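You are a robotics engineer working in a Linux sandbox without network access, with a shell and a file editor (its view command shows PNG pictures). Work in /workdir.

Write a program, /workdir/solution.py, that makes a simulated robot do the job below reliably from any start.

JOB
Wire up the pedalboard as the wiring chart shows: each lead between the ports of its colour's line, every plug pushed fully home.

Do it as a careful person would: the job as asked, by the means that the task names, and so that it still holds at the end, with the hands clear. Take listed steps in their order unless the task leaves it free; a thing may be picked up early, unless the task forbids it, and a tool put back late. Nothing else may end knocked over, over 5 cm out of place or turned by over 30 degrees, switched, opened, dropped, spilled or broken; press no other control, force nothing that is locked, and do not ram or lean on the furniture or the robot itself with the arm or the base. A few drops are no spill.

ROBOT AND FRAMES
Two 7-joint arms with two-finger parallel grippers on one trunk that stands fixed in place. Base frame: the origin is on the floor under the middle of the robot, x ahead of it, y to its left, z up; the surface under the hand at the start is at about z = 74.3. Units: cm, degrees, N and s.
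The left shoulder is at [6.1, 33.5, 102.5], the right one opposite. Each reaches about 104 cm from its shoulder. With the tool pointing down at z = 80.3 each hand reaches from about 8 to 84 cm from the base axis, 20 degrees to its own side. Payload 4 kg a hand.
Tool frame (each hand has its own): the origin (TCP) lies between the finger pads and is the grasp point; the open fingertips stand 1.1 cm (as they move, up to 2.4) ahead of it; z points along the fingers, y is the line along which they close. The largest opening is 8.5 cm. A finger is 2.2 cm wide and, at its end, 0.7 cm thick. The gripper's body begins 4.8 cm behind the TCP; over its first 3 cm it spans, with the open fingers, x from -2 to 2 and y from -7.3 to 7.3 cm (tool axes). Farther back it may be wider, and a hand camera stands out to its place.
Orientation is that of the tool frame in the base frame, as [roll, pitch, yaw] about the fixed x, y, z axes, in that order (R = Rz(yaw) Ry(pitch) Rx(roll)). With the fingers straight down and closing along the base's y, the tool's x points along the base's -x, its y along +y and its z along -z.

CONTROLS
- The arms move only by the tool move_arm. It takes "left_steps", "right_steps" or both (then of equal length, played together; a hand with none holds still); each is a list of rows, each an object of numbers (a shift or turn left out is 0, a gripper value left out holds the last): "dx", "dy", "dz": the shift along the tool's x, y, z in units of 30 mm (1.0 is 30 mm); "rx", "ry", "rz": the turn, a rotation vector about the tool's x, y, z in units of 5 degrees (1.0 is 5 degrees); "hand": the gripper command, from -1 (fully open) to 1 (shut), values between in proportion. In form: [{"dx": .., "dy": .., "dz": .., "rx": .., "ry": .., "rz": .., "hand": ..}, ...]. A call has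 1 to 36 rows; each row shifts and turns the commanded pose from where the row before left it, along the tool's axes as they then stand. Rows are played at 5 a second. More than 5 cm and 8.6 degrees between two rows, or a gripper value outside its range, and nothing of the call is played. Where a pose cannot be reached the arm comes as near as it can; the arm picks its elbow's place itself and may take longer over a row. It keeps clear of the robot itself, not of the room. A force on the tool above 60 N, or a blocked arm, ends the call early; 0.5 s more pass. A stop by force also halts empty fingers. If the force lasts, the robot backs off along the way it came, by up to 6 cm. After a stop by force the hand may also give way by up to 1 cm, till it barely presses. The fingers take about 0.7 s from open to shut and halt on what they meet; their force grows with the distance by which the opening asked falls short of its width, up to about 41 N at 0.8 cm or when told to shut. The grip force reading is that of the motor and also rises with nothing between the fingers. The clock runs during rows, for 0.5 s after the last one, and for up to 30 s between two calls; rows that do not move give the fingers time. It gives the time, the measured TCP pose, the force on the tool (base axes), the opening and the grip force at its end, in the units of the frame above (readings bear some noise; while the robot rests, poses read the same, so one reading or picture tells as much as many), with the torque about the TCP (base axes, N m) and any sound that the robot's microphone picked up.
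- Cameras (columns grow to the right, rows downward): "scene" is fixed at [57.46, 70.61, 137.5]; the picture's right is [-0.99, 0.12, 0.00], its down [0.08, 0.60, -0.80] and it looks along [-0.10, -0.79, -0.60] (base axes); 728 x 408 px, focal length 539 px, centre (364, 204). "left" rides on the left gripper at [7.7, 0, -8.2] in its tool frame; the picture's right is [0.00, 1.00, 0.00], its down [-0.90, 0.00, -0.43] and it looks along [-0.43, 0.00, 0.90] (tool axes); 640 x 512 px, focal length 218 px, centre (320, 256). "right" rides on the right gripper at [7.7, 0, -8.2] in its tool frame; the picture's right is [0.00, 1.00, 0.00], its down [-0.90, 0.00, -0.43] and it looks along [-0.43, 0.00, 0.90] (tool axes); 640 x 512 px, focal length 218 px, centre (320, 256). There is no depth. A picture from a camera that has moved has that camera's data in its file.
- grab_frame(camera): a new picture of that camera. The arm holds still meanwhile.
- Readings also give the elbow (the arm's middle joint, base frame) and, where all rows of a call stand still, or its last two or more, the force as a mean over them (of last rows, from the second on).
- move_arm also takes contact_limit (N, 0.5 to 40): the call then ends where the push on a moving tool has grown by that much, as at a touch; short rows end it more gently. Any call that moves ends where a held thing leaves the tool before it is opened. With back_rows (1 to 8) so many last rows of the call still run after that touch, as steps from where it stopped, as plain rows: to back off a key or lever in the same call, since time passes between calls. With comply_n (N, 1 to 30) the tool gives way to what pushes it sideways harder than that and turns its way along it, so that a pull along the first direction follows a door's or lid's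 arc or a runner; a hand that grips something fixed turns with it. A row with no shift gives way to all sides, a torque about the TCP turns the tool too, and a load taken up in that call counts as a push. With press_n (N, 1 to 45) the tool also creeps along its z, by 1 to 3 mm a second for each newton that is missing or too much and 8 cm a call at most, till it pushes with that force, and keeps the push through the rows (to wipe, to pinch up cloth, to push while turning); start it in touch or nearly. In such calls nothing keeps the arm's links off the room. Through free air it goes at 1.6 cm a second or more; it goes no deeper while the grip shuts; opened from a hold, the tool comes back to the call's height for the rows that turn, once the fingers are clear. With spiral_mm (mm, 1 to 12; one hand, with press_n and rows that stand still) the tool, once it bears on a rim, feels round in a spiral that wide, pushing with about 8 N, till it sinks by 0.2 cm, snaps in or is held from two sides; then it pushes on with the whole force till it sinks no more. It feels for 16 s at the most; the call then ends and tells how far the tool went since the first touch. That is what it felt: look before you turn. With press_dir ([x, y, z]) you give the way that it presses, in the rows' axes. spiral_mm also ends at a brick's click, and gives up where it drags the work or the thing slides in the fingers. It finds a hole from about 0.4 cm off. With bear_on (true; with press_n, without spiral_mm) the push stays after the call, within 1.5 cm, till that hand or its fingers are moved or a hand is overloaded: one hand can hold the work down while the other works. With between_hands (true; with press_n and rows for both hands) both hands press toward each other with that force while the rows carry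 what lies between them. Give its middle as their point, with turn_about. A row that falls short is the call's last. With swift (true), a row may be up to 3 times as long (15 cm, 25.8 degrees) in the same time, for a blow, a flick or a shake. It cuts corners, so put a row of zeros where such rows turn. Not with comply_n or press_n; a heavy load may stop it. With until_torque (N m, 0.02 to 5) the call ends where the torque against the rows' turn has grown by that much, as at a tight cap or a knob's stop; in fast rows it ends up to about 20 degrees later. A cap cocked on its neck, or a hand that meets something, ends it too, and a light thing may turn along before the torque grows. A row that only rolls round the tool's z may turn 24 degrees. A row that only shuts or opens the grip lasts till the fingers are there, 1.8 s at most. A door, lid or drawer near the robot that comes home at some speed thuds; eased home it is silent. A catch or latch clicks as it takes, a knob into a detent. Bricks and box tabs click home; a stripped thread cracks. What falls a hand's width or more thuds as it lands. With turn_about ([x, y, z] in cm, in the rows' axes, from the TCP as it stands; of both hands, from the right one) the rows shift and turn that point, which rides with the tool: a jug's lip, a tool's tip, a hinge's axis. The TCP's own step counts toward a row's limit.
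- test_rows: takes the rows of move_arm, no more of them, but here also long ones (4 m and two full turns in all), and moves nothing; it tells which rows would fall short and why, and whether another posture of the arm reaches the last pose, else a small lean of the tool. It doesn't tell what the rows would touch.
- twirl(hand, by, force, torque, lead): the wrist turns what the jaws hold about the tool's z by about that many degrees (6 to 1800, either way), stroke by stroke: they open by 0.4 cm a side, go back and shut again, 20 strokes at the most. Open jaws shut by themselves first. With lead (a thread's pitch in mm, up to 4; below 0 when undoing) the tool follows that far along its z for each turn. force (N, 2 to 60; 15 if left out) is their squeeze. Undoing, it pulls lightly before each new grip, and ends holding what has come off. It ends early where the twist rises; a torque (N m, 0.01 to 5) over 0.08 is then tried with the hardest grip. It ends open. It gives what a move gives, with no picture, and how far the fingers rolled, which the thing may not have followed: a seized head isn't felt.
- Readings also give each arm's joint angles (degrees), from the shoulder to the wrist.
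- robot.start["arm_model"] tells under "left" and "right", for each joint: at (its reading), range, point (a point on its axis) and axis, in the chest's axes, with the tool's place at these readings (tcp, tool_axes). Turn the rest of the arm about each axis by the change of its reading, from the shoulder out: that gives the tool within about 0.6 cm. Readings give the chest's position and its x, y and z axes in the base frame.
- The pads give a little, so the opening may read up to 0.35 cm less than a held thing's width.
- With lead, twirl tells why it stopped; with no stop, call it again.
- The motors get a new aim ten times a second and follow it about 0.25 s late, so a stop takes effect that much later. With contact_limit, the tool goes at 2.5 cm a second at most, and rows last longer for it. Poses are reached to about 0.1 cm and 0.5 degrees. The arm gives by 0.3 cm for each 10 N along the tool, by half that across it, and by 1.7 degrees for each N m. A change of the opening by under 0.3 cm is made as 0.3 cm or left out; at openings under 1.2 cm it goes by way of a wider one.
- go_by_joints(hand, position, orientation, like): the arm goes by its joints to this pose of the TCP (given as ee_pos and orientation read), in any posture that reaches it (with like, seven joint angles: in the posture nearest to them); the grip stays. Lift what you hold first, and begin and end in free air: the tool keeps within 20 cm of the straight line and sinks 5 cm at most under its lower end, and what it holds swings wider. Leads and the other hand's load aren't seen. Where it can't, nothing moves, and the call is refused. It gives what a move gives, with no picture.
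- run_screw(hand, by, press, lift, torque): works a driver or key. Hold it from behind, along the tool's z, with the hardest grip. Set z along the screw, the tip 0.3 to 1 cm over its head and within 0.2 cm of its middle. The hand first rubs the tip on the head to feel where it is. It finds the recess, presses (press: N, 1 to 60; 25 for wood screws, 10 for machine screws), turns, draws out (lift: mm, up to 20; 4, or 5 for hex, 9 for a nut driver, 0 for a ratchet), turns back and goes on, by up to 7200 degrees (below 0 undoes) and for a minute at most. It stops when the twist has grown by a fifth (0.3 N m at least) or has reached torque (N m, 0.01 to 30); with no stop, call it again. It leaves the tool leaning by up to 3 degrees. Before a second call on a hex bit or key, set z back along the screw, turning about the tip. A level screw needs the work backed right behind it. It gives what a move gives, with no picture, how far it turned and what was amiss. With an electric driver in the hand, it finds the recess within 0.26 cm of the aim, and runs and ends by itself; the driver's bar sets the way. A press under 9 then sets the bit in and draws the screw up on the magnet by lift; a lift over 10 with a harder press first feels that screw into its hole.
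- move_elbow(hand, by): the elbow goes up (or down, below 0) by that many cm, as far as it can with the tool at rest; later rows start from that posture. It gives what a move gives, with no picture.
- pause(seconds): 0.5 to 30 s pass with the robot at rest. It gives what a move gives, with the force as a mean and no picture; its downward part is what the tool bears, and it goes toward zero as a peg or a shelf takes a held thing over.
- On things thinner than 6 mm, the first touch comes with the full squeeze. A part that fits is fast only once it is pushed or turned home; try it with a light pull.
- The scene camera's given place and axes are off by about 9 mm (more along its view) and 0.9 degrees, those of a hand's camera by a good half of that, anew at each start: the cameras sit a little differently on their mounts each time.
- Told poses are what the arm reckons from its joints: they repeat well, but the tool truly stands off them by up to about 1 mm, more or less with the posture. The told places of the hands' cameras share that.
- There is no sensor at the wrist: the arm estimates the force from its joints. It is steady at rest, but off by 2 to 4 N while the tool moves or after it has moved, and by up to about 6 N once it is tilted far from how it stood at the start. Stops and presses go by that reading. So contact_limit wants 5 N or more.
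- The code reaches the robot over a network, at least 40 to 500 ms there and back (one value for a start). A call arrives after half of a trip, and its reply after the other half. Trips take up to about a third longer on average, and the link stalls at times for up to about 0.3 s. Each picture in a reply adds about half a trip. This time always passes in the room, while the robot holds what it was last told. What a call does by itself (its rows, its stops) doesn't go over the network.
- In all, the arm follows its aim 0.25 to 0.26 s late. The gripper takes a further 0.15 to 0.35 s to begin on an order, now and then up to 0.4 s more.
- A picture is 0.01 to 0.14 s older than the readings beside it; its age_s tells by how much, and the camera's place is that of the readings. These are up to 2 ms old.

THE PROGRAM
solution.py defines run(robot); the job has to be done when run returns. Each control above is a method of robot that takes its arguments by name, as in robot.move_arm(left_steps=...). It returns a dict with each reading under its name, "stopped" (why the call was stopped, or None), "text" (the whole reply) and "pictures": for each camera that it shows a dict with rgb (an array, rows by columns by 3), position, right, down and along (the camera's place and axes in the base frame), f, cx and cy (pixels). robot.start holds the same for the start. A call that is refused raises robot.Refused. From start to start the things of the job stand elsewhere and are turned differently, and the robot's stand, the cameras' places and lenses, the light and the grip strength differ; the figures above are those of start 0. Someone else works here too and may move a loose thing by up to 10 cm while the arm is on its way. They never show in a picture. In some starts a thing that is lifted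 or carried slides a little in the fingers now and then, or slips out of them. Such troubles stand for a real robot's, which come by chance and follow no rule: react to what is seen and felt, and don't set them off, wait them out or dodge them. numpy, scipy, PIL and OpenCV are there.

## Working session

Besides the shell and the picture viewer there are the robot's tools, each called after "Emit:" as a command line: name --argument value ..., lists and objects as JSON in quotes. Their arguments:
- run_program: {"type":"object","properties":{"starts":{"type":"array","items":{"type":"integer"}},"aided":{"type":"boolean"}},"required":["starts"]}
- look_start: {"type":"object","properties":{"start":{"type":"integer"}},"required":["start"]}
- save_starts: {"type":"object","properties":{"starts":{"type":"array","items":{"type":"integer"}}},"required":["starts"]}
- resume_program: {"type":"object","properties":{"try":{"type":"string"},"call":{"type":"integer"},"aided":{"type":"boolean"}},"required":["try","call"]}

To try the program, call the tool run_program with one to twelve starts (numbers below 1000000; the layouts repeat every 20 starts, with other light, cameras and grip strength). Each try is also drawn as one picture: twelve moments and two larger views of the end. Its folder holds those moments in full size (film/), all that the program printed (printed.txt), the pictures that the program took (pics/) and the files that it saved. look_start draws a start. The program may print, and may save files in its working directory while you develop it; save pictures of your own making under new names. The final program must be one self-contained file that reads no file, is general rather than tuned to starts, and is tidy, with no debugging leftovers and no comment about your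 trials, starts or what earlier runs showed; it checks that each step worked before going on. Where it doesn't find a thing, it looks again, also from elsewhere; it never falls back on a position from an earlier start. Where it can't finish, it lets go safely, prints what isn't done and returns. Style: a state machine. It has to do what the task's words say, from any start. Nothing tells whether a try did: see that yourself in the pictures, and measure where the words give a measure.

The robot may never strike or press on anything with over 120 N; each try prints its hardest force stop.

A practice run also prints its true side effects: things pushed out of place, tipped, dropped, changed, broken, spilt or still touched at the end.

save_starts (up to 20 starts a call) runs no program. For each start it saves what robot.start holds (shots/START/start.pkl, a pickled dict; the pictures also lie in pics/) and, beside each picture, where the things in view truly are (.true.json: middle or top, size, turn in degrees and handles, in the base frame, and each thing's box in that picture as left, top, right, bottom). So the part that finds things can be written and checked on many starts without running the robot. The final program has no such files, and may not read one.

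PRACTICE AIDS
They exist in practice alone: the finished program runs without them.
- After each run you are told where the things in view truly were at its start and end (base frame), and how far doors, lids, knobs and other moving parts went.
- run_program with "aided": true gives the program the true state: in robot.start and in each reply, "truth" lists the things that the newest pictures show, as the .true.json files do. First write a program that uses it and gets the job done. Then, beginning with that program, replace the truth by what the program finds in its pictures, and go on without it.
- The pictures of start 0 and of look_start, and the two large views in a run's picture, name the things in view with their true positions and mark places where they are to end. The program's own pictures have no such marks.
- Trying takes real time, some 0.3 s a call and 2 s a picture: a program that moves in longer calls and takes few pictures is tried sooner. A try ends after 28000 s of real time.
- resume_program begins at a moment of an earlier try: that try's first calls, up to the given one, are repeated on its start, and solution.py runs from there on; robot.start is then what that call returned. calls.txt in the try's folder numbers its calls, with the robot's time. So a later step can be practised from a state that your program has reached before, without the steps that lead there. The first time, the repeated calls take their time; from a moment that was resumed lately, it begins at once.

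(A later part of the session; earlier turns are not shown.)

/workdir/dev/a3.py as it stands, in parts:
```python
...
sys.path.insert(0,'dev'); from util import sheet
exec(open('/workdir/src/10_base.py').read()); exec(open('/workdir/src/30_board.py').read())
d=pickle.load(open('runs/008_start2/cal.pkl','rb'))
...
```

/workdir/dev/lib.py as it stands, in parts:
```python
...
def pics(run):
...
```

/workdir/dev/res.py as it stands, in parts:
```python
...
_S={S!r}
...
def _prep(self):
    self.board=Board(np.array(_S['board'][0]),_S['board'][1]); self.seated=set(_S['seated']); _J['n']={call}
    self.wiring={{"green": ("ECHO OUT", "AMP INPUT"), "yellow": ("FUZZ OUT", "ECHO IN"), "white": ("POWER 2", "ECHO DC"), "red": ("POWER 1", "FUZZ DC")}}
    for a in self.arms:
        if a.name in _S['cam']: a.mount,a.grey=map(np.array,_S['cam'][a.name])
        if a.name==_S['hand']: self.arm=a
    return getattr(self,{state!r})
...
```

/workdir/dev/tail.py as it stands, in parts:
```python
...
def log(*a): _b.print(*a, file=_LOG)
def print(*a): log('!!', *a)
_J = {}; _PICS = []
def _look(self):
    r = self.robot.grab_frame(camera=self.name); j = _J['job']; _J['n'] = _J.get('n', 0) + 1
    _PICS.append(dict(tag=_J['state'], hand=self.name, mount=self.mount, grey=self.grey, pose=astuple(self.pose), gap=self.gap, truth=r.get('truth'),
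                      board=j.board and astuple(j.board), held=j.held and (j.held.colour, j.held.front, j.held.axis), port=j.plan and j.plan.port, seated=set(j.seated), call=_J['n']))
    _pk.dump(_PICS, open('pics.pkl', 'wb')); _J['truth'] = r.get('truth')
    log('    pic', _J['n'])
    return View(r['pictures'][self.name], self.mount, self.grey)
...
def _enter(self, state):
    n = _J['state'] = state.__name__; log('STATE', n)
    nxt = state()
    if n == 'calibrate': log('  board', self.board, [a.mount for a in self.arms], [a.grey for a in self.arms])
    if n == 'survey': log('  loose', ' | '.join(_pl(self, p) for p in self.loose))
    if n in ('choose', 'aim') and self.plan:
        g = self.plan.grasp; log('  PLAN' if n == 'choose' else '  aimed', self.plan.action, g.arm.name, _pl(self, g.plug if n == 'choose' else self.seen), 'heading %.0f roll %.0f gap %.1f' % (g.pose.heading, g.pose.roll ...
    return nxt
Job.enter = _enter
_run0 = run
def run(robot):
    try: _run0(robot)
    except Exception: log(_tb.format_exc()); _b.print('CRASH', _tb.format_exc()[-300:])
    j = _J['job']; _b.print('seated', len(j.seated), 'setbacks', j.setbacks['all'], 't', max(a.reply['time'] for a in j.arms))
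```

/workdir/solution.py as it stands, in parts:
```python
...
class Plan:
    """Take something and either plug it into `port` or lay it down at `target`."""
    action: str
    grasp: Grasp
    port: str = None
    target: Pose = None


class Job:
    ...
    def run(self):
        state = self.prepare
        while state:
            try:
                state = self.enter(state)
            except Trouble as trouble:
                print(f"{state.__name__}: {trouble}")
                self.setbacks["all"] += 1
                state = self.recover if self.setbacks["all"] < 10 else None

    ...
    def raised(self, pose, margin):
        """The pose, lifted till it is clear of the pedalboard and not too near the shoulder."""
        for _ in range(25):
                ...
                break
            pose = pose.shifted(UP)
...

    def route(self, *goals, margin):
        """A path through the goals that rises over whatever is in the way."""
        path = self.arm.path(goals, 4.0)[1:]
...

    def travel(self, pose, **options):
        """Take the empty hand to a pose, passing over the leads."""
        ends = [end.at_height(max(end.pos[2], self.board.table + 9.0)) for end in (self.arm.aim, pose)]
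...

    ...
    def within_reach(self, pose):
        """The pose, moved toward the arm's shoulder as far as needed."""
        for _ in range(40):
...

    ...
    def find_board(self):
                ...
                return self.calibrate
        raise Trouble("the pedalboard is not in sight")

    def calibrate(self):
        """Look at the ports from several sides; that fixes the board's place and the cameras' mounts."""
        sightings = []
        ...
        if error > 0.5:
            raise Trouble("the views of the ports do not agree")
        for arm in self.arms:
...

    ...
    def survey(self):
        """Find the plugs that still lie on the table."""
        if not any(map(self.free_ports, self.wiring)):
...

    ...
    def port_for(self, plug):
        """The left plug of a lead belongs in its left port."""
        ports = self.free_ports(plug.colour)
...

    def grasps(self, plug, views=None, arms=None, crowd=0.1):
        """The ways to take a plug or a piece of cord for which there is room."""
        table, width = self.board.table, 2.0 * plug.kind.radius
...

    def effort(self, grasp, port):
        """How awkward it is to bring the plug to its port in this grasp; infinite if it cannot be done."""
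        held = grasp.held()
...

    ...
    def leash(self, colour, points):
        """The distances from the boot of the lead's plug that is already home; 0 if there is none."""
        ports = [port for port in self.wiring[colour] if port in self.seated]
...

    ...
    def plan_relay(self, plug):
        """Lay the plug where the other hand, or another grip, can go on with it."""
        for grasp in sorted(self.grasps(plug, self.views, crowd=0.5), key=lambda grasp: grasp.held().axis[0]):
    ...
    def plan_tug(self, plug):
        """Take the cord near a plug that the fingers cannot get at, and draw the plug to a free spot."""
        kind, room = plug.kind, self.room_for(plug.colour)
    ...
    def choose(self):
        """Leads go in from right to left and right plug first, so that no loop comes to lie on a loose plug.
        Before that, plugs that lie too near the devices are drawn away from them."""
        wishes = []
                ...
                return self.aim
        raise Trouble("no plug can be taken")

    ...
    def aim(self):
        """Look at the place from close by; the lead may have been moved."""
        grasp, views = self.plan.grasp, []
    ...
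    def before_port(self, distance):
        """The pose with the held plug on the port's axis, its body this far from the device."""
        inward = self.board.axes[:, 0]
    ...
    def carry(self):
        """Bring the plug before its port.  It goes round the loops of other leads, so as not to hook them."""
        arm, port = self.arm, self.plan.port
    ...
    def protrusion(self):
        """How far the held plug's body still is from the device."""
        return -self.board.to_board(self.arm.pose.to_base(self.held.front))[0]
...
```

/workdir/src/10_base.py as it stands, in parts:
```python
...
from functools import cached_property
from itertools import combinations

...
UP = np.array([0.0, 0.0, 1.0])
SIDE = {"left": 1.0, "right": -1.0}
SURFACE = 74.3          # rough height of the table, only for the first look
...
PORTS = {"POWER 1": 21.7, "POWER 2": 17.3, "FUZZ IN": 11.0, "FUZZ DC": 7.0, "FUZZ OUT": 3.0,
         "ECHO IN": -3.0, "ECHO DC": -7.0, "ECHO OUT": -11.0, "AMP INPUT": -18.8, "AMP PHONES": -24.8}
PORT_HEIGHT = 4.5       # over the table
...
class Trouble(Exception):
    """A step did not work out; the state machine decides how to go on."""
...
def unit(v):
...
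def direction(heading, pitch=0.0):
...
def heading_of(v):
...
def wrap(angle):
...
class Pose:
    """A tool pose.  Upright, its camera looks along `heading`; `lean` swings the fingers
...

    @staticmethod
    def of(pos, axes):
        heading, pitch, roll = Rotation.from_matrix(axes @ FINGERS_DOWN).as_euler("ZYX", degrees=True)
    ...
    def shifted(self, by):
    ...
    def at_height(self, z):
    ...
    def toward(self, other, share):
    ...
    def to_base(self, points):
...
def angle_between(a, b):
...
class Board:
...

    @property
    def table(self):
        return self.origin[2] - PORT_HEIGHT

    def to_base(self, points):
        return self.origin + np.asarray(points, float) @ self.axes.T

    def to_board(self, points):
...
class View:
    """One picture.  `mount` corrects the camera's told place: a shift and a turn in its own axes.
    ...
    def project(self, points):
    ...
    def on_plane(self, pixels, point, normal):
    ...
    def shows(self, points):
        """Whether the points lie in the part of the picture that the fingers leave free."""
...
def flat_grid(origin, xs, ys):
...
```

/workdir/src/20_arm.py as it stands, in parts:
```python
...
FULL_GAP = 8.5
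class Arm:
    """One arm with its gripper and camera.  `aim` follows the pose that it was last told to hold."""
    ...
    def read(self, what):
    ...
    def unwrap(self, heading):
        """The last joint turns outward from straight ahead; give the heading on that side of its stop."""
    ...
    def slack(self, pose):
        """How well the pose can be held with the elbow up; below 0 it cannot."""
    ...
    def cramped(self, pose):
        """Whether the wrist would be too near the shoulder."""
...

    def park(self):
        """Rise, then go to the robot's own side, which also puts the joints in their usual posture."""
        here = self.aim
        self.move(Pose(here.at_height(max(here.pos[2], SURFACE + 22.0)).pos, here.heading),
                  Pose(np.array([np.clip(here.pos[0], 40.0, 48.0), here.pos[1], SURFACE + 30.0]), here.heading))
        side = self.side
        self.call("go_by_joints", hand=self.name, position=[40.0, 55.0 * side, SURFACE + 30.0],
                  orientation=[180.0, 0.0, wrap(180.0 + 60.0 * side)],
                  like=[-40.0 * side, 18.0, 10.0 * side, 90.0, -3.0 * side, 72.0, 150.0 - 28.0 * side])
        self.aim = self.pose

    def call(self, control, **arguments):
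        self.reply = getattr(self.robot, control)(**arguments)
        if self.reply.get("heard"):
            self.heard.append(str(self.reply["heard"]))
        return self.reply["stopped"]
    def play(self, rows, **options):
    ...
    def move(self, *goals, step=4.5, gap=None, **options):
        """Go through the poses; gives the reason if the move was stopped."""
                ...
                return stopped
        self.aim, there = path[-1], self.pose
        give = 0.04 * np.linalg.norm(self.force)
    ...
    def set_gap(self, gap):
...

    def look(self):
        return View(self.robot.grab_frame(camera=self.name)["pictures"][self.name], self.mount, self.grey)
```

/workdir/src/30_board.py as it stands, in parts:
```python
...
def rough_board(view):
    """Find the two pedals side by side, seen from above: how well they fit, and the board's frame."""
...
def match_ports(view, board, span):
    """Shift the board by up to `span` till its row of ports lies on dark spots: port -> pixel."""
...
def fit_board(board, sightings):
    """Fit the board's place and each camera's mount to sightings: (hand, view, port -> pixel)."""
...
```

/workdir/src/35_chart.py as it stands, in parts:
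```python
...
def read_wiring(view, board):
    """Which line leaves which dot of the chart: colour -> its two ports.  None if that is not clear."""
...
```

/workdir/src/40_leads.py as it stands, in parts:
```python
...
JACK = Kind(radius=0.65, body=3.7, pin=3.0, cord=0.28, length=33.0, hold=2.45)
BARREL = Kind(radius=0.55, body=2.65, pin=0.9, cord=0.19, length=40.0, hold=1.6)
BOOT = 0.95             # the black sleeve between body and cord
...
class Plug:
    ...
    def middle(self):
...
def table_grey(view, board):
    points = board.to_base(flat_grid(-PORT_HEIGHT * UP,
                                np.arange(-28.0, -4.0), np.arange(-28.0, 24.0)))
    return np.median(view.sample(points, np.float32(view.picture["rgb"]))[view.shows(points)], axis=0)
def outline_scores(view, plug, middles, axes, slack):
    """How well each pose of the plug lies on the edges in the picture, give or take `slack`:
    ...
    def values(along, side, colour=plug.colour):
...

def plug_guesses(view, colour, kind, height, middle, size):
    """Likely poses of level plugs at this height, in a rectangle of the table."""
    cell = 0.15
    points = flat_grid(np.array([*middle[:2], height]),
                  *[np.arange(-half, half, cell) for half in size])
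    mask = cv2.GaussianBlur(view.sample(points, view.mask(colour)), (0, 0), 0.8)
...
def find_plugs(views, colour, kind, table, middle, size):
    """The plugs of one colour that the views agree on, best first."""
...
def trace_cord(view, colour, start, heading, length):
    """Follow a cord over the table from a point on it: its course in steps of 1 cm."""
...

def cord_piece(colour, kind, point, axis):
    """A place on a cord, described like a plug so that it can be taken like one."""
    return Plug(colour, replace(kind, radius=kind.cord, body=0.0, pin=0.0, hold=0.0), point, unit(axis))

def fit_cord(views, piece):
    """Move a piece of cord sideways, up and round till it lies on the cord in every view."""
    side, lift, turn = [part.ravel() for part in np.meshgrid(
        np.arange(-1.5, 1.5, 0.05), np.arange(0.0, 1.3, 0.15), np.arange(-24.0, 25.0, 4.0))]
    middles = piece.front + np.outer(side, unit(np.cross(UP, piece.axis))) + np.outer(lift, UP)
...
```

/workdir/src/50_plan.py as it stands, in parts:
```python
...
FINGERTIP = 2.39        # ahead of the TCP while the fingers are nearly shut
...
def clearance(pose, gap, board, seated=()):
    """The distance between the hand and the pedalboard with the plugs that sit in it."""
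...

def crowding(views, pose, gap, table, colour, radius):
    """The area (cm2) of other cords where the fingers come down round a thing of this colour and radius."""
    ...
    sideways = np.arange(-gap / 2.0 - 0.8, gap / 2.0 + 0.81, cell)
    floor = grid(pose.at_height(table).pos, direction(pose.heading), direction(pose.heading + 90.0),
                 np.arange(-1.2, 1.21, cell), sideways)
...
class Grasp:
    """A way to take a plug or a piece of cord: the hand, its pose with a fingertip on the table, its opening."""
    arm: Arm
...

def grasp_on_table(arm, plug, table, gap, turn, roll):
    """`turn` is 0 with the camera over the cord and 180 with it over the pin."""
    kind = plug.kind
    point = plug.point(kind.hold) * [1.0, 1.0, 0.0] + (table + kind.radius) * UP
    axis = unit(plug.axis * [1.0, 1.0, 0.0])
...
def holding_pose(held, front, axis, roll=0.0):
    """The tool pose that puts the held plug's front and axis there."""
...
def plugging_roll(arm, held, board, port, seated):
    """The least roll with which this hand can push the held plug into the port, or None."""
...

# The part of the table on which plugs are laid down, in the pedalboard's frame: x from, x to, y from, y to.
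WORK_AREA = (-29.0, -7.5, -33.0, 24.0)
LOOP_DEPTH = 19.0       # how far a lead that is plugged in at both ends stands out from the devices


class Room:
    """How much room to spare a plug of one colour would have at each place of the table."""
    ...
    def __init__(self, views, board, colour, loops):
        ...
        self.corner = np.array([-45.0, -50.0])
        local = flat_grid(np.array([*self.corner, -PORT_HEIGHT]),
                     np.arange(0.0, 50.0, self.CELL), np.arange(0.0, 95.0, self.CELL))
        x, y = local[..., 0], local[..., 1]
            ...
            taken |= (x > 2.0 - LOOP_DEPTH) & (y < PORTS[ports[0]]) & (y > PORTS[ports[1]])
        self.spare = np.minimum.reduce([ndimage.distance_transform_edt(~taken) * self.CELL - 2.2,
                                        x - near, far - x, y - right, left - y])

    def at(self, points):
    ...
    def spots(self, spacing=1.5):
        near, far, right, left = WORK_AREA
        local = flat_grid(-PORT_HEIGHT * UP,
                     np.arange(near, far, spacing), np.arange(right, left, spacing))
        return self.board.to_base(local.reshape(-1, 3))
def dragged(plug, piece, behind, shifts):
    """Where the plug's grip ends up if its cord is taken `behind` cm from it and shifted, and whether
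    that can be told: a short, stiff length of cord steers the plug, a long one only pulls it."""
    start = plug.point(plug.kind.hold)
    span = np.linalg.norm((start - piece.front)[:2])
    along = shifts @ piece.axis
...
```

View /tmp/m0.png

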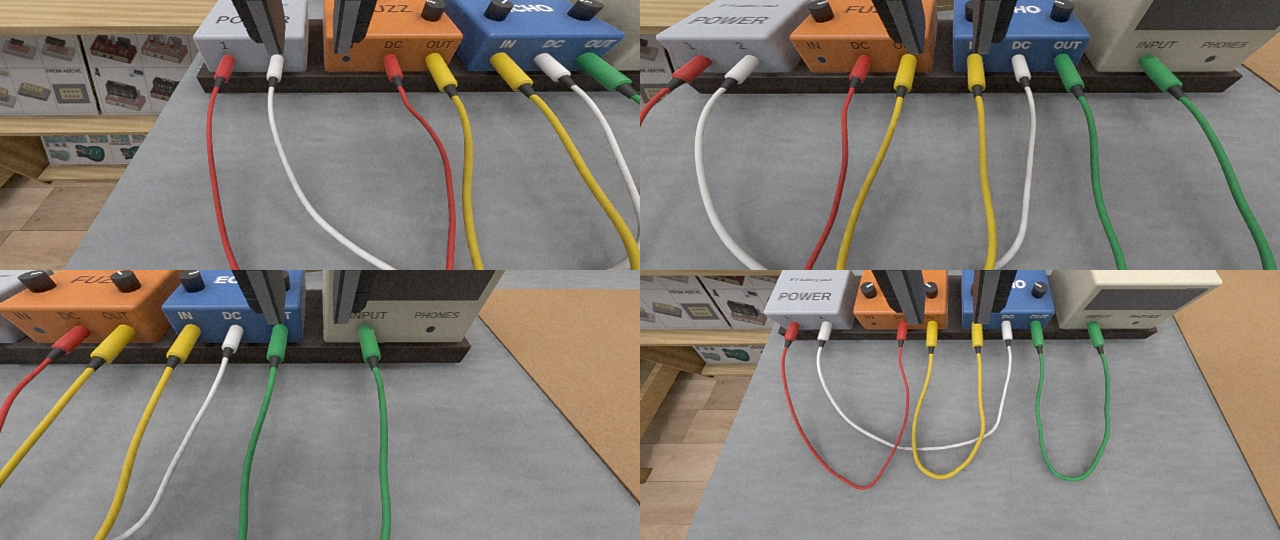

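```bash
cd /workdir && cp -r src /tmp/src_v12 && python - <<'E'
s=open('src/20_arm.py').read()
a=s.index('    def park(self):'); b=s.index('    def call(self')
s=s[:a]+'''    def park(self):
        """Rise, then go to the robot's own side, which also puts the joints in their usual posture."""
        here, side = self.aim, self.side
        rest = Pose(np.array([40.0, 55.0 * side, SURFACE + 30.0]), 60.0 * side)
        self.move(Pose(here.at_height(max(here.pos[2], SURFACE + 22.0)).pos, here.heading),
                  Pose(np.array([np.clip(here.pos[0], 40.0, 48.0), here.pos[1], rest.pos[2]]), here.heading))
        try:
            self.call("go_by_joints", hand=self.name, position=rest.pos.tolist(),
                      orientation=[180.0, 0.0, wrap(180.0 + rest.heading)],
                      like=[-40.0 * side, 18.0, 10.0 * side, 90.0, -3.0 * side, 72.0, 150.0 - 28.0 * side])
        except self.robot.Refused:
            self.move(rest)
        self.aim = self.pose

'''+s[b:]
a=s.index('        self.aim, there = path[-1], self.pose'); b=s.index('    @staticmethod\n    def row')
s=s[:a]+'''        self.aim = path[-1]
        return None

    def go(self, *goals, **options):
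        """A move through free air, which has to arrive."""
        stopped = self.move(*goals, **options)
        error = np.linalg.norm(self.pose.pos - self.aim.pos) + 0.25 * angle_between(self.pose, self.aim)
        if error > 0.35:
            self.aim = self.pose
        if stopped or error > 1.5:
            raise Trouble(f"the {self.name} arm did not arrive: {stopped or 'it fell short'}")

    def touch_down(self, pose):
        """Lower the hand to the pose, or a little past it, till it touches; gives how far above the pose it ends."""
        down = pose.axes[:, 2]
        if not self.move(pose.shifted(-0.6 * down), step=0.6, contact_limit=6.0):
            self.move(pose.shifted(0.7 * down), step=0.1, contact_limit=5.0)
        return self.pose.pos[2] - pose.pos[2]

    def let_go(self):
        self.set_gap(max(self.gap + 0.7, 1.3))
        self.move(self.aim.shifted(-4.0 * self.aim.axes[:, 2]), step=1.5)

'''+s[b:]
s=s.replace('''    def look(self):
        return View(self.robot.grab_frame(camera=self.name)["pictures"][self.name], self.mount, self.grey)''','''    def look(self, gain=1.0):
        return View(self.robot.grab_frame(camera=self.name)["pictures"][self.name], self.mount, self.grey / gain)''')
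open('src/20_arm.py','w').write(s)

s=open('src/40_leads.py').read()
s=s.replace('''    points = board.to_base(flat_grid(-PORT_HEIGHT * UP,
                                np.arange(-28.0, -4.0), np.arange(-28.0, 24.0)))''','''    points = board.to_base(flat_grid(-PORT_HEIGHT * UP, np.arange(-28.0, -4.0), np.arange(-28.0, 24.0)))''')
s=s.replace('''    points = flat_grid(np.array([*middle[:2], height]),
                  *[np.arange(-half, half, cell) for half in size])''','''    points = flat_grid([*middle[:2], height], *[np.arange(-half, half, cell) for half in size])''')
s=s.replace('''    @property
    def tail(self):''','''    @property
    def grip(self):
        return self.point(self.kind.hold)

    @property
    def tail(self):''')
s=s.replace('''def plug_guesses(''','''def slide_marks(view, plug, back, forth):
    """Shifts of the plug along its axis, and the marks of its outline at each."""
    shifts = np.arange(-back, forth, 0.02)
    middles, axes = plug.middle + np.outer(shifts, plug.axis), np.tile(plug.axis, (len(shifts), 1))
    return shifts, ndimage.gaussian_filter1d(outline_scores(view, plug, middles, axes, 0.12), 4.0, axis=0)


def protrusion_in(views, plug):
    """How far the plug stands out from where it would be when home; None if it is not in its port."""
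    found = []
    for view in views:
        if view.shows(plug.point(np.array([1.0, plug.kind.body + BOOT + 1.0]))).all():
            shifts, marks = slide_marks(view, plug, plug.kind.pin, 0.5)
            marks = marks[:, [0, 2, 3, 4]]
            k = marks.sum(axis=1).argmax()
            if marks[k].min() > 0.4:
                found.append(-shifts[k])
    return float(np.median(found)) if found else None


def plug_guesses(''')
s=s.replace("np.arange(0.0, 1.3, 0.15), np.arange(-24.0, 25.0, 4.0))]","np.arange(0.0, 2.5, 0.15), np.arange(-24.0, 25.0, 6.0))]")
open('src/40_leads.py','w').write(s)

s=open('src/50_plan.py').read()
s=s.replace('''        local = flat_grid(np.array([*self.corner, -PORT_HEIGHT]),
                     np.arange(0.0, 50.0, self.CELL), np.arange(0.0, 95.0, self.CELL))''','''        local = flat_grid([*self.corner, -PORT_HEIGHT], np.arange(0.0, 50.0, self.CELL), np.arange(0.0, 95.0, self.CELL))''')
s=s.replace('''        local = flat_grid(-PORT_HEIGHT * UP,
                     np.arange(near, far, spacing), np.arange(right, left, spacing))''','''        local = flat_grid(-PORT_HEIGHT * UP, np.arange(near, far, spacing), np.arange(right, left, spacing))''')
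s=s.replace('''        self.spare = np.minimum.reduce([ndimage.distance_transform_edt(~taken) * self.CELL - 2.2,
                                        x - near, far - x, y - right, left - y])''','''        self.spare = np.minimum(ndimage.distance_transform_edt(~taken) * self.CELL - 2.2, inside(WORK_AREA, local))''')
s=s.replace('''# The part of the table on which plugs are laid down, in the pedalboard's frame: x from, x to, y from, y to.
WORK_AREA = (-29.0, -7.5, -33.0, 24.0)
''','''# Parts of the table, in the pedalboard's frame: x from, x to, y from, y to.
TABLE_AREA = (-34.5, -1.2, -50.0, 28.2)
WORK_AREA = (-29.0, -7.5, -33.0, 24.0)      # where plugs are laid down
''')
s=s.replace('''class Room:''','''def inside(area, points):
    """How far inside the area the points of the pedalboard's frame lie; below 0 they are outside."""
    x, y = points[..., 0], points[..., 1]
    return np.minimum.reduce([x - area[0], area[1] - x, y - area[2], area[3] - y])


class Room:''')
s=s.replace('''def grasp_on_table(arm, plug, table, gap, turn, roll):
    """`turn` is 0 with the camera over the cord and 180 with it over the pin."""
    kind = plug.kind
    point = plug.point(kind.hold) * [1.0, 1.0, 0.0] + (table + kind.radius) * UP''','''def grasp_from_above(arm, plug, floor, gap, turn, roll):
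    """`turn` is 0 with the camera over the cord and 180 with it over the pin."""
    kind = plug.kind
    point = plug.grip * [1.0, 1.0, 0.0] + (floor + kind.radius) * UP''')
s=s.replace("def crowding(views, pose, gap, table, colour, radius):","def crowding(views, pose, gap, bottom, colour, radius):").replace("pose.at_height(table).pos","pose.at_height(bottom).pos")
s=s.replace("    start = plug.point(plug.kind.hold)\n","    start = plug.grip\n")
s=s.replace("its pose with a fingertip on the table, its opening","its pose at the bottom, its opening")
s=s.rstrip()+'''


def shoved(plug, length, start, ends):
    """Where the plug's grip ends up if a point `length` cm along its cord goes from `start` to one of `ends`."""
    to_ends = (ends - plug.tail) * [1.0, 1.0, 0.0]
    spans = np.linalg.norm(to_ends, axis=1)
    pushed = 0.8 * np.maximum(np.linalg.norm(start - plug.tail) - spans, 0.0)
    pulled = np.maximum(spans - length, 0.0) / np.maximum(spans, 0.01)
    return plug.grip + np.outer(pushed, plug.axis) + pulled[:, None] * to_ends


def distance_to_lines(point, starts, ends):
    spans = (ends - starts)[..., :2]
    offsets = (point - starts)[..., :2]
    shares = np.clip((offsets * spans).sum(axis=-1) / np.maximum((spans ** 2).sum(axis=-1), 0.01), 0.0, 1.0)
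    return np.linalg.norm(offsets - shares[..., None] * spans, axis=-1)
'''
open('src/50_plan.py','w').write(s)
E
cat > src/55_planner.py <<'E'


# ---------------------------------------------------------------- what is known, and what to do next

TRUSTED = 0.62          # least score of a plug that is really there


@dataclass(frozen=True)
class Plan:
    """Take something and either plug it into `port` or lay it down at `target`."""
    action: str
    grasp: Grasp
    port: str = None
    target: Pose = None


class Scene:
    """What is known of the pedalboard and the leads."""

    def __init__(self, board, wiring):
        self.board = board
        self.wiring = dict(sorted(wiring.items(), key=lambda lead: PORTS[lead[1][0]]))    # from right to left
        self.seated = set()             # the ports that have their plug
        self.views, self.loose = [], []

    def kind(self, colour):
        return BARREL if any(port.endswith("DC") for port in self.wiring[colour]) else JACK

    def free_ports(self, colour):
        return [port for port in self.wiring[colour] if port not in self.seated]

    def plug_in(self, port):
        """The plug that belongs in the port, as it lies when it is home."""
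        colour = next(colour for colour, ports in self.wiring.items() if port in ports)
        return Plug(colour, self.kind(colour), self.board.port(port), self.board.axes[:, 0])

    def seated_plugs(self, colour):
        return [self.plug_in(port) for port in self.wiring[colour] if port in self.seated]

    def loose_plugs(self, colour, but=None):
        return [plug for plug in self.loose if plug.colour == colour and plug is not but]

    def missing(self, colour):
        return len(self.free_ports(colour)) - len(self.loose_plugs(colour))

    def find(self, views, colour, middle, size):
        """The loose plugs of a colour in a rectangle of the table, best first."""
        def is_seated(plug):
            return any(np.linalg.norm(view.project(plug.middle) - view.project(other.middle)) < 0.05 * view.f
                       for view in views for other in self.seated_plugs(colour))

        return [plug for plug in find_plugs(views, colour, self.kind(colour), self.board.table, middle, size)
                if plug.score > TRUSTED and self.board.to_board(plug.middle)[0] < 0.0 and not is_seated(plug)]

    def add_plugs(self, views):
        for colour in filter(self.missing, self.wiring):
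            for plug in self.find(views, colour, self.board.to_base([-18.0, -6.0, 0.0]), (21.0, 44.0)):
                if self.missing(colour) and all(np.linalg.norm(plug.middle - other.middle) > 1.5
                                                for other in self.loose_plugs(colour)):
                    self.loose.append(plug)

    def course(self, plug):
        """The way that the plug's cord takes over the table, in steps of 1 cm."""
        view = min(self.views, key=lambda view: np.linalg.norm(view.eye - plug.tail) + 50.0 * ~view.shows(plug.tail))
        back, tail = view.on_plane(view.project([plug.middle, plug.tail]), (self.board.table + plug.kind.cord) * UP, UP)
        return trace_cord(view, plug.colour, tail, heading_of(tail - back), plug.kind.length + 3.0)

    def add_stand_ins(self):
        """A plug that cannot be seen is taken to be where the cord from its partner is lost from sight."""
        for colour in filter(self.missing, self.wiring):
            for partner in (self.loose_plugs(colour) + self.seated_plugs(colour))[:1]:
                course = self.course(partner)
                course = course[inside(TABLE_AREA, self.board.to_board(course)) > 0.0]
                if len(course) > 8:
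                    axis = unit(course[-1] - course[-4])
                    self.loose.append(Plug(colour, partner.kind, course[-1] + (partner.kind.body + BOOT) * axis, axis))

    def lift(self, plug):
        """How much higher the plug is than if it lay on the table."""
        return plug.grip[2] - plug.kind.radius - self.board.table

    def lies_flat(self, plug):
        return abs(self.lift(plug)) < 0.4 and inside(TABLE_AREA, self.board.to_board(plug.front)) > 0.0

    def port_for(self, plug):
        """The left plug of a lead belongs in its left port."""
        ports = self.free_ports(plug.colour)
        marks = [other.middle for other in self.loose_plugs(plug.colour, but=plug)] or list(map(self.board.port, ports))
        return ports[0] if (plug.middle - np.mean(marks, axis=0)) @ self.board.axes[:, 1] > 0 else ports[-1]

    def leash(self, colour, points):
        """The distances from the boot of the lead's plug that is already home; 0 if there is none."""
        return sum((np.linalg.norm(points - plug.tail, axis=-1) for plug in self.seated_plugs(colour)[:1]),
                   np.zeros(len(points)))

    def room_for(self, colour):
        """The leads that go in before this one will take up room, too."""
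        earlier = list(self.wiring)[:list(self.wiring).index(colour)]
        loops = [ports for other, ports in self.wiring.items() if other in earlier or not self.free_ports(other)]
        return Room(self.views, self.board, colour, loops)


class Planner:
    """Chooses the next move: plug a plug in, relay it to a better place, or tug it free by its cord."""

    def __init__(self, scene, arms):
        self.scene, self.board, self.arms = scene, scene.board, arms
        self.busy = None                # the arm that is at work
        self.misses = []                # the plans that went wrong
        self.patience = 1.0             # grows when nothing can be planned, and lets the fingers come nearer to cords

    def next_plan(self, busy):
        """Leads go in from right to left and right plug first, so that no loop comes to lie on a loose plug.
        Before that, plugs that lie too near the devices are drawn away from them."""
        scene, self.busy = self.scene, busy
        wishes = []
        for plug in scene.loose:
            rank = 10.0 * list(scene.wiring).index(plug.colour)
            rank += 7.0 * (scene.port_for(plug) != scene.free_ports(plug.colour)[-1])
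            wishes.append((rank + (5.0 if self.grasps(plug) or not scene.lies_flat(plug) else -50.0), self.tug, plug))
            if plug.score > TRUSTED:
                wishes += [(rank, self.plug_in, plug), (rank + 3.0, self.relay, plug)]
        plans = (make(plug) for _, make, plug in sorted(wishes, key=lambda wish: wish[0]))
        return next(filter(None, plans), None)

    def try_harder(self):
        self.misses.clear()
        self.patience *= 2.0

    def hopeless(self, action, plug):
        return sum(plan.action == action and np.linalg.norm((plan.grasp.plug.grip - plug.grip)[:2]) < 1.5
                   for plan in self.misses) > 1

    def grasps(self, plug, views=None, arms=None, crowd=0.1):
        """The ways to take a plug or a piece of cord for which there is room."""
        lift, width = self.scene.lift(plug), 2.0 * plug.kind.radius
        floor = self.board.table + (lift if lift > 1.0 else 0.0)
        for gap in (width + 1.1, max(width + 0.6, 1.25)):
            for rolls in ((0.0,), (4.0, -4.0), (8.0, -8.0))[:3 if gap < 1.3 else 1]:
                options = [grasp_from_above(arm, plug, floor, gap, turn, roll)
                           for arm in arms or self.arms for turn in (0.0, 180.0) for roll in rolls]
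                options = [grasp for grasp in options if lift > -0.6 and grasp.arm.slack(grasp.pose) > 0.7
                           and clearance(grasp.pose, gap, self.board, self.scene.seated) > 0.25]
                if options and (not views or crowd * self.patience > crowding(
                        views, options[0].pose, gap, max(floor - 0.7, self.board.table), plug.colour, width / 2.0)):
                    return options
        return []

    def effort(self, grasp, port):
        """How awkward it is to bring the plug to its port in this grasp; infinite if it cannot be done."""
        held = grasp.held()
        roll = plugging_roll(grasp.arm, held, self.board, port, self.scene.seated)
        end = holding_pose(held, self.board.port(port), self.board.axes[:, 0])
        swing = abs(grasp.arm.unwrap(end.heading) - grasp.pose.heading)
        if roll is None or swing > 215.0:
            return np.inf
        return abs(roll) / 10.0 + swing / 90.0 + 1.5 * (held.axis[0] > 0) + 0.3 * (grasp.arm is not self.busy)

    def upset(self, plug, behind, start, ends):
        """The harm done at the lead's other end if its cord goes from `start`, `behind` cm from the plug, to `ends`."""
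        harm = np.zeros(len(ends))
        for partner in self.scene.loose_plugs(plug.colour, but=plug):
            places = shoved(partner, plug.kind.length - behind, start, ends)
            before, after = (np.minimum(inside(WORK_AREA, self.board.to_board(p)), 0.0) for p in (partner.grip, places))
            harm += 0.05 * np.linalg.norm(places - partner.grip, axis=1) + np.maximum(before - after, 0.0)
        return harm + np.where(self.scene.leash(plug.colour, ends) > plug.kind.length - behind - 3.0, np.inf, 0.0)

    def plug_in(self, plug):
        if self.hopeless("plug", plug) or not self.scene.lies_flat(plug):
            return None
        port = self.scene.port_for(plug)
        options = [(self.effort(grasp, port), grasp) for grasp in self.grasps(plug, self.scene.views, crowd=0.5)]
        effort, grasp = min(options, key=lambda option: option[0], default=(np.inf, None))
        return Plan("plug", grasp, port=port) if np.isfinite(effort) else None

    def relay(self, plug):
        """Lay the plug where the other hand, or another grip, can go on with it."""
        if self.hopeless("relay", plug):
            return None
        room, port = self.scene.room_for(plug.colour), self.scene.port_for(plug)
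        spots = room.spots()
        distances = np.linalg.norm(spots - plug.grip, axis=1)
        costs = 0.1 * distances - np.minimum(room.at(spots), 1.5) + self.upset(plug, 0.0, plug.tail, spots)
        costs[(room.at(spots) < 0.0) | (distances < 2.5)] = np.inf
        grasps = sorted(self.grasps(plug, self.scene.views, crowd=0.5), key=lambda grasp: grasp.held().axis[0])
        for spot in spots[np.argsort(costs)[:min(np.isfinite(costs).sum(), 100)]]:
            for turn, grasp in product((0.0, 30.0, -30.0, 60.0, -60.0, 90.0, -90.0), grasps):
                axis = direction(heading_of(plug.axis) + turn)
                laid = replace(plug, front=spot + plug.kind.hold * axis + plug.kind.radius * UP, axis=axis)
                target = Pose(spot + FINGERTIP * UP, grasp.pose.heading + turn)
                if abs(grasp.arm.unwrap(target.heading) - target.heading) < 1.0 and grasp.arm.slack(target) > 1.0 \
                        and room.at(np.array([laid.point(-plug.kind.pin), laid.tail])).min() > -1.5 \
                        and any(np.isfinite(self.effort(other, port)) for other in self.grasps(laid)):
                    return Plan("relay", grasp, target=target)
        return None

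    def tug_costs(self, plug, course, behind, shifts, room):
        """How bad each shift of the cord is, if it is taken at this point of its course."""
        scene, start = self.scene, course[behind]
        targets, lengths = start + shifts, np.linalg.norm(shifts, axis=1)
        ends, sure = dragged(plug, cord_piece(plug, course, behind), behind, shifts)
        costs = 0.1 * behind + 0.1 * lengths + self.upset(plug, behind, start, targets)
        costs -= np.minimum(room.at(ends), 1.2) + 0.3 * np.minimum(room.at(targets), 0.0)
        for other in scene.loose:
            if other.colour != plug.colour:
                passing = np.minimum(distance_to_lines(other.grip, targets, ends),
                                     distance_to_lines(other.grip, targets, course[:behind + 12][-1]))
                costs += 0.7 * np.maximum(3.0 - passing, 0.0)
        for port in scene.seated:
            for out in (6.0, 9.0, 12.0):
                strand = self.board.port(port) - out * self.board.axes[:, 0]
                costs += 0.5 * (distance_to_lines(strand, start, targets) < 2.0)
        allowed = sure & (lengths > 2.0) & (inside(WORK_AREA, self.board.to_board(targets)) > -3.0)
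        return np.where(allowed, costs, np.inf)

    def tug(self, plug):
        """Take the cord near a plug that the fingers cannot get at, and draw the plug to a free spot."""
        room, course = self.scene.room_for(plug.colour), self.scene.course(plug)
        shifts = flat_grid(np.zeros(3), *[np.arange(-24.0, 24.1, 1.0)] * 2).reshape(-1, 3)
        best = (np.inf, None)
        for behind in range(3, len(course) - 4):
            piece, costs = cord_piece(plug, course, behind), self.tug_costs(plug, course, behind, shifts, room)
            if costs.min() >= best[0] or self.hopeless("tug", piece):
                continue
            for grasp in self.grasps(piece, self.scene.views, crowd=0.2):
                extra = 0.15 * abs(grasp.pose.roll) + 0.3 * (grasp.held().axis[0] > 0) + 0.2 * (grasp.arm is not self.busy)
                for k in np.argsort(costs)[:30]:
                    target = grasp.pose.shifted(shifts[k])
                    if costs[k] + extra < best[0] and grasp.arm.slack(target) > 1.0 \
                            and clearance(target, 2.4, self.board, self.scene.seated) > 0.3:
                        best = (costs[k] + extra, Plan("tug", grasp, target=target))
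        return best[1]
E
cat > src/60_job.py <<'E'


# ---------------------------------------------------------------- the state machine

GUARD = 9.0             # N; a tug at which a move stops
HOME = 0.25             # a plug that stands out farther than this is not home
MOST_MOVES, MOST_SETBACKS, MOST_PRESSES = 70, 40, 3


class Job:
    """Each state is a method that does one step, checks it and returns the next state."""

    def __init__(self, robot):
        self.refusal = robot.Refused
        self.arms = [Arm(robot, name) for name in SIDE]
        self.arm = self.arms[0]         # the arm that is at work; the other one is parked
        self.board = self.scene = self.planner = None
        self.plan = None
        self.held = None                # the plug in the fingers, in the tool frame
        self.first_sight = None         # how it lay in them when they had shut
        self.trail = []                 # the way along which it has been carried
        self.port = self.roll = None    # where it is going, and the hand's roll there
        self.proud = {}                 # port -> how far its plug stands out
        self.presses = Counter()
        self.moves = self.setbacks = 0

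    def run(self):
        state = self.prepare
        while state:
            try:
                state = self.enter(state)
            except (Trouble, self.refusal) as trouble:
                print(f"{state.__name__}: {trouble}")
                self.setbacks += 1
                state = self.recover if self.setbacks < MOST_SETBACKS + 3 else None

    def enter(self, state):
        return state()

    # ------------------------------------------------------------ moving about

    def board_pose(self, x, y, z, heading=0.0, lean=0.0, roll=0.0):
        return Pose(self.board.to_base([x, y, z]), self.board.yaw + heading, lean, roll)

    def raised(self, pose, margin):
        """The pose, lifted till it is clear of the pedalboard and not too near the shoulder."""
        seated = self.scene.seated if self.scene else ()
        for _ in range(25):
            if clearance(pose, max(self.arm.gap, 2.4), self.board, seated) > margin and not self.arm.cramped(pose):
                break
            pose = pose.shifted(UP)
        return pose

    def within_reach(self, pose):
        """The pose, moved toward the arm's shoulder as far as needed."""
        for _ in range(40):
            if self.arm.slack(pose) > 1.0 or self.arm.cramped(pose):
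                break
            pose = pose.shifted([-0.3, np.sign(self.arm.shoulder[1] - pose.pos[1]), 0.0])
        return pose

    def route(self, *goals, margin):
        """A path through the goals that rises over whatever is in the way."""
        path = self.arm.path(goals, 4.0)[1:]
        lifts = [self.raised(pose, margin).pos[2] - pose.pos[2] for pose in path]
        return [pose.shifted(lift * UP) for pose, lift in zip(path, ndimage.maximum_filter1d(lifts, 3))] + path[-1:]

    def travel(self, pose, gap):
        """Take the empty hand to a pose, passing over the leads."""
        ends = [end.at_height(max(end.pos[2], self.board.table + 9.0)) for end in (self.arm.aim, pose)]
        self.arm.go(*self.route(*ends, margin=2.5), pose, gap=gap)

    def look_from(self, *poses, gap=2.4):
        """Pictures from the poses or from as near to them as the arm gets, the nearer end first."""
        if np.linalg.norm(poses[-1].pos - self.arm.aim.pos) < np.linalg.norm(poses[0].pos - self.arm.aim.pos):
            poses = poses[::-1]
        views = []
        for pose in poses:
            self.travel(self.raised(self.within_reach(self.raised(pose, 2.5)), 2.5), gap)
            views.append(self.arm.look())
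        return views

    def take_turn(self, arm):
        if self.arm is not arm or arm.twisted:
            self.arm.park()
        self.arm = arm

    # ------------------------------------------------------------ getting to know the scene

    def prepare(self):
        for arm in self.arms[::-1]:
            arm.park()
        return self.find_board

    def find_board(self):
        places = [(44.0, 8.0, 0.0), (40.0, 25.0, 10.0), (40.0, -5.0, -15.0), (32.0, 10.0, 0.0)]
        self.take_turn(self.arms[0])
        for x, y, heading in np.roll(places, -self.setbacks, axis=0):
            self.arm.go(Pose(np.array([x, y, SURFACE + 34.0]), heading, 20.0), gap=FULL_GAP)
            score, self.board = rough_board(self.arm.look())
            if score > 0.5:
                return self.calibrate
        raise Trouble("the pedalboard is not in sight")

    def calibrate(self):
        """Look at the ports from several sides; that fixes the board's place and the cameras' mounts."""
        sightings = []
        for arm in self.arms:
            self.take_turn(arm)
            side = arm.side
            arm.go(self.board_pose(-12.0, 8.0 * side, 20.0, lean=20.0), gap=FULL_GAP)
            for x, y, z, heading, lean, roll in ((-10, 4, 12, 5, 20, 0), (-7, 4, 7, 45, 0, 0), (-7, 6, 7, -15, 5, 0),
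                                                 (-8, 8, 6, 5, 10, -20), (-8, 16, 6, 15, 10, 0)):
                arm.go(self.within_reach(self.board_pose(x, y * side, z, heading * side, lean, roll * side)))
                view = arm.look()
                sightings.append((arm.name, view, match_ports(view, self.board, 2.5)))
            arm.grey = table_grey(view, self.board)
            if sum(bool(ports) for hand, _, ports in sightings if hand == arm.name) < 3:
                raise Trouble(f"the {arm.name} camera does not find the ports")
        self.board, mounts, error = fit_board(self.board, [sighting for sighting in sightings if sighting[2]])
        if error > 0.5:
            raise Trouble("the views of the ports do not agree")
        for arm in self.arms:
            arm.mount = mounts[arm.name]
        return self.read_chart

    def read_chart(self):
        for x, y, z, lean in ((10, -4, 30, 45), (8, -4, 38, 35), (10, -14, 32, 40), (10, 6, 32, 40), (0, -4, 34, 45)):
            self.arm.go(self.within_reach(self.board_pose(x, y, z, lean=lean)))
            wiring = read_wiring(self.arm.look(), self.board)
            if wiring:
                self.scene = Scene(self.board, wiring)
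                self.planner = Planner(self.scene, self.arms)
                return self.survey
        raise Trouble("the chart cannot be read")

    def survey(self):
        """Find the plugs that still lie on the table."""
        scene = self.scene
        if not any(map(scene.free_ports, scene.wiring)):
            return self.inspect
        self.take_turn(self.arm)
        heading = 5.0 * self.arm.side
        scene.views = self.look_from(self.board_pose(-6, 6, 20, heading), self.board_pose(-13, -12, 20, heading))
        self.arm.grey = table_grey(scene.views[0], self.board)
        scene.loose = []
        scene.add_plugs(scene.views)
        for y in (20.0, -24.0):
            if any(map(scene.missing, scene.wiring)):
                scene.add_plugs(self.look_from(self.board_pose(-6, y, 16, heading), self.board_pose(-14, y, 16, heading)))
        scene.add_stand_ins()
        return self.choose

    def choose(self):
        self.moves += 1
        if self.moves > MOST_MOVES:
            return self.finish
        self.plan = self.planner.next_plan(self.arm)
        if not self.plan:
            self.planner.try_harder()
            raise Trouble("no plug can be taken")
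        self.take_turn(self.plan.grasp.arm)
        return self.aim

    # ------------------------------------------------------------ taking hold

    def aim(self):
        """Look at the place from close by; the lead may have been moved."""
        old, pose = self.plan.grasp.plug, replace(self.plan.grasp.pose, roll=0.0)
        ahead, left = direction(pose.heading), direction(pose.heading + 90.0)
        views = self.look_from(*[pose.shifted(4.5 * ahead + side * left + 7.0 * UP) for side in (-3.0, 3.0)])
        if self.plan.action == "tug":
            found = [piece for piece in [fit_cord(views, old)] if piece.score > 0.5]
        else:
            found = self.scene.find(views, old.colour, old.middle, (5.0, 5.0))
        if not found:
            raise Trouble(f"the {old.colour} lead is not where it was")
        plug = min(found, key=lambda plug: np.linalg.norm(plug.middle - old.middle))
        self.seen = plug
        grasps = [grasp for grasp in self.planner.grasps(plug, views, [self.arm])
                  if abs(grasp.pose.heading - pose.heading) < 60.0]
        if not grasps or self.plan.action == "plug" and not self.scene.lies_flat(plug):
            raise Trouble(f"the {old.colour} lead cannot be taken as it lies")
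        self.plan = replace(self.plan, grasp=grasps[0])
        return self.pick

    def sight_held(self):
        """How far the held plug seems shifted along its axis, judged by its rear and by its front."""
        pose, held = self.arm.pose, self.held
        view = self.arm.look(gain=2.0 if held.colour == "white" else 1.0)      # it is dim between the fingers
        shifts, marks = slide_marks(view, replace(held, front=pose.to_base(held.front), axis=pose.axes @ held.axis), 1.5, 1.5)
        rear = marks[:, 2:4].mean(axis=1)
        if rear.max() < 0.5:
            raise Trouble(f"the {held.colour} plug is not seen in the fingers")
        return shifts[[rear.argmax(), marks[:, 1].argmax()]]

    def pick(self):
        arm, grasp = self.arm, self.plan.grasp
        hover = grasp.pose.shifted(-7.0 * grasp.pose.axes[:, 2])
        arm.go(hover.at_height(max(arm.aim.pos[2], hover.pos[2])), hover, gap=grasp.gap)
        early = arm.touch_down(grasp.pose)
        if early > 0.27:
            raise Trouble(f"the fingers met something {early:.2f} cm too high")
        arm.set_gap(0.0)
        off = abs(arm.gap - 2.0 * grasp.plug.kind.radius)
        if arm.gap < 0.12 or off > (0.25 if self.plan.action == "plug" else 0.6):
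            raise Trouble(f"the fingers have shut to {arm.gap:.2f} cm")
        self.held, self.trail = grasp.held(arm.pose), [arm.pose]
        if self.plan.action != "plug":
            return self.lay_down
        self.first_sight = rear, front = self.sight_held()
        if abs(rear) > 0.35 or abs(front - rear) > 0.45:
            raise Trouble(f"the {self.held.colour} plug lies askew in the fingers")
        return self.carry

    def bring(self, *poses):
        """Move what is held, and stop if its cord pulls."""
        self.trail += poses
        self.arm.go(*poses, step=2.0, contact_limit=GUARD)

    def lay_down(self):
        arm, target = self.arm, self.plan.target
        lift = 1.8 if self.plan.action == "tug" else 6.0
        way = arm.aim.shifted(-lift * arm.aim.axes[:, 2]), target.shifted(lift * UP)
        self.bring(*(way if self.plan.action == "tug" else self.route(*way, margin=1.0)))
        arm.touch_down(target)
        return self.release

    def release(self):
        self.arm.move(self.arm.pose)        # takes the load off
        self.arm.let_go()
        self.held = self.plan = None
        return self.press_home if self.proud else self.survey

    # ------------------------------------------------------------ plugging in

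    def before_port(self, distance):
        """The pose with the held plug on the port's axis, its body this far from the device."""
        inward = self.board.axes[:, 0]
        return holding_pose(self.held, self.board.port(self.port) - distance * inward, inward, self.roll)

    def protrusion(self):
        """How far the held plug's body still is from the device."""
        return -self.board.to_board(self.arm.pose.to_base(self.held.front))[0]

    def carry(self):
        """Bring the plug before its port.  It goes round the loops of other leads, so as not to hook them."""
        arm, scene, colour = self.arm, self.scene, self.held.colour
        self.port = self.plan.port
        self.roll = plugging_roll(arm, self.held, self.board, self.port, scene.seated) or 0.0
        start, end = arm.aim, self.before_port(self.held.kind.pin + 1.5)
        (x0, y0, _), (x1, y1, _) = self.board.to_board([start.pos, end.pos])
        passed = [PORTS[port] for port in scene.seated - set(scene.wiring[colour])
                  if min(y0, y1) < PORTS[port] < max(y0, y1)]
        corners = [(x0, y0, 1.5)]
        if passed:
            way, front = np.sign(y1 - y0), -LOOP_DEPTH - 6.0
            first, last = sorted([min(passed), max(passed)], key=lambda y: way * y)
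            corners += [(min(x0, front + 7.0), y0 if way * (first - y0) < 5.0 else first - 5.0 * way, 1.5),
                        (front, first, 2.0), (front, last, 3.5)]
        points = self.board.to_base(corners + [(x1 - 4.0, y1, 5.5), (x1, y1, 5.0)])
        if scene.leash(colour, points[1:]).max() > self.held.kind.length - 3.0:
            points = points[[0, -2, -1]]
        done = np.cumsum([0.0, *np.linalg.norm(np.diff(points, axis=0), axis=1)])
        end = replace(end, heading=arm.unwrap(end.heading))
        poses = [replace(start.toward(end, min(share, 1.0)), pos=point) for share, point in zip(done / done[-2], points)]
        self.bring(poses[0])
        self.bring(*self.route(*poses[1:], margin=0.3), end)
        return self.line_up

    def line_up(self):
        """Make sure that the plug still lies in the fingers as it did."""
        rear, front = self.sight_held() - self.first_sight
        if abs(rear) > 0.25 or abs(front) > 0.45:
            raise Trouble(f"the {self.held.colour} plug has slid in the fingers")
        self.arm.go(self.before_port(self.held.kind.pin + 0.5))
        self.trail.append(self.arm.aim)
        return self.insert

    def push(self, force):
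        """Push along the port's axis; tells whether the plug snapped home.
        The arm gives under the load, so the aim goes deeper and leans against it."""
        goal = self.before_port(-1.8)
        goal = replace(goal, lean=goal.lean - 2.0 * np.sign(self.held.axis[0]))
        self.arm.move(self.before_port(min(self.protrusion(), 1.0) - 0.2), goal, step=0.15, contact_limit=force)
        return bool(self.arm.heard)

    def feel_for_port(self):
        """Press lightly and circle; tells whether the plug snapped home."""
        arm = self.arm
        arm.move(arm.pose)
        arm.play([{}] * 3, press_n=15.0, spiral_mm=4.0, press_dir=(self.board.axes[:, 0] @ arm.pose.axes).tolist())
        arm.aim = arm.pose
        return bool(arm.heard)

    def insert(self):
        arm, pin = self.arm, self.held.kind.pin
        arm.heard.clear()
        blocked = pin > 2.0 and arm.move(self.before_port(1.5), step=0.15, contact_limit=8.0) \
            and self.protrusion() > pin - 0.5
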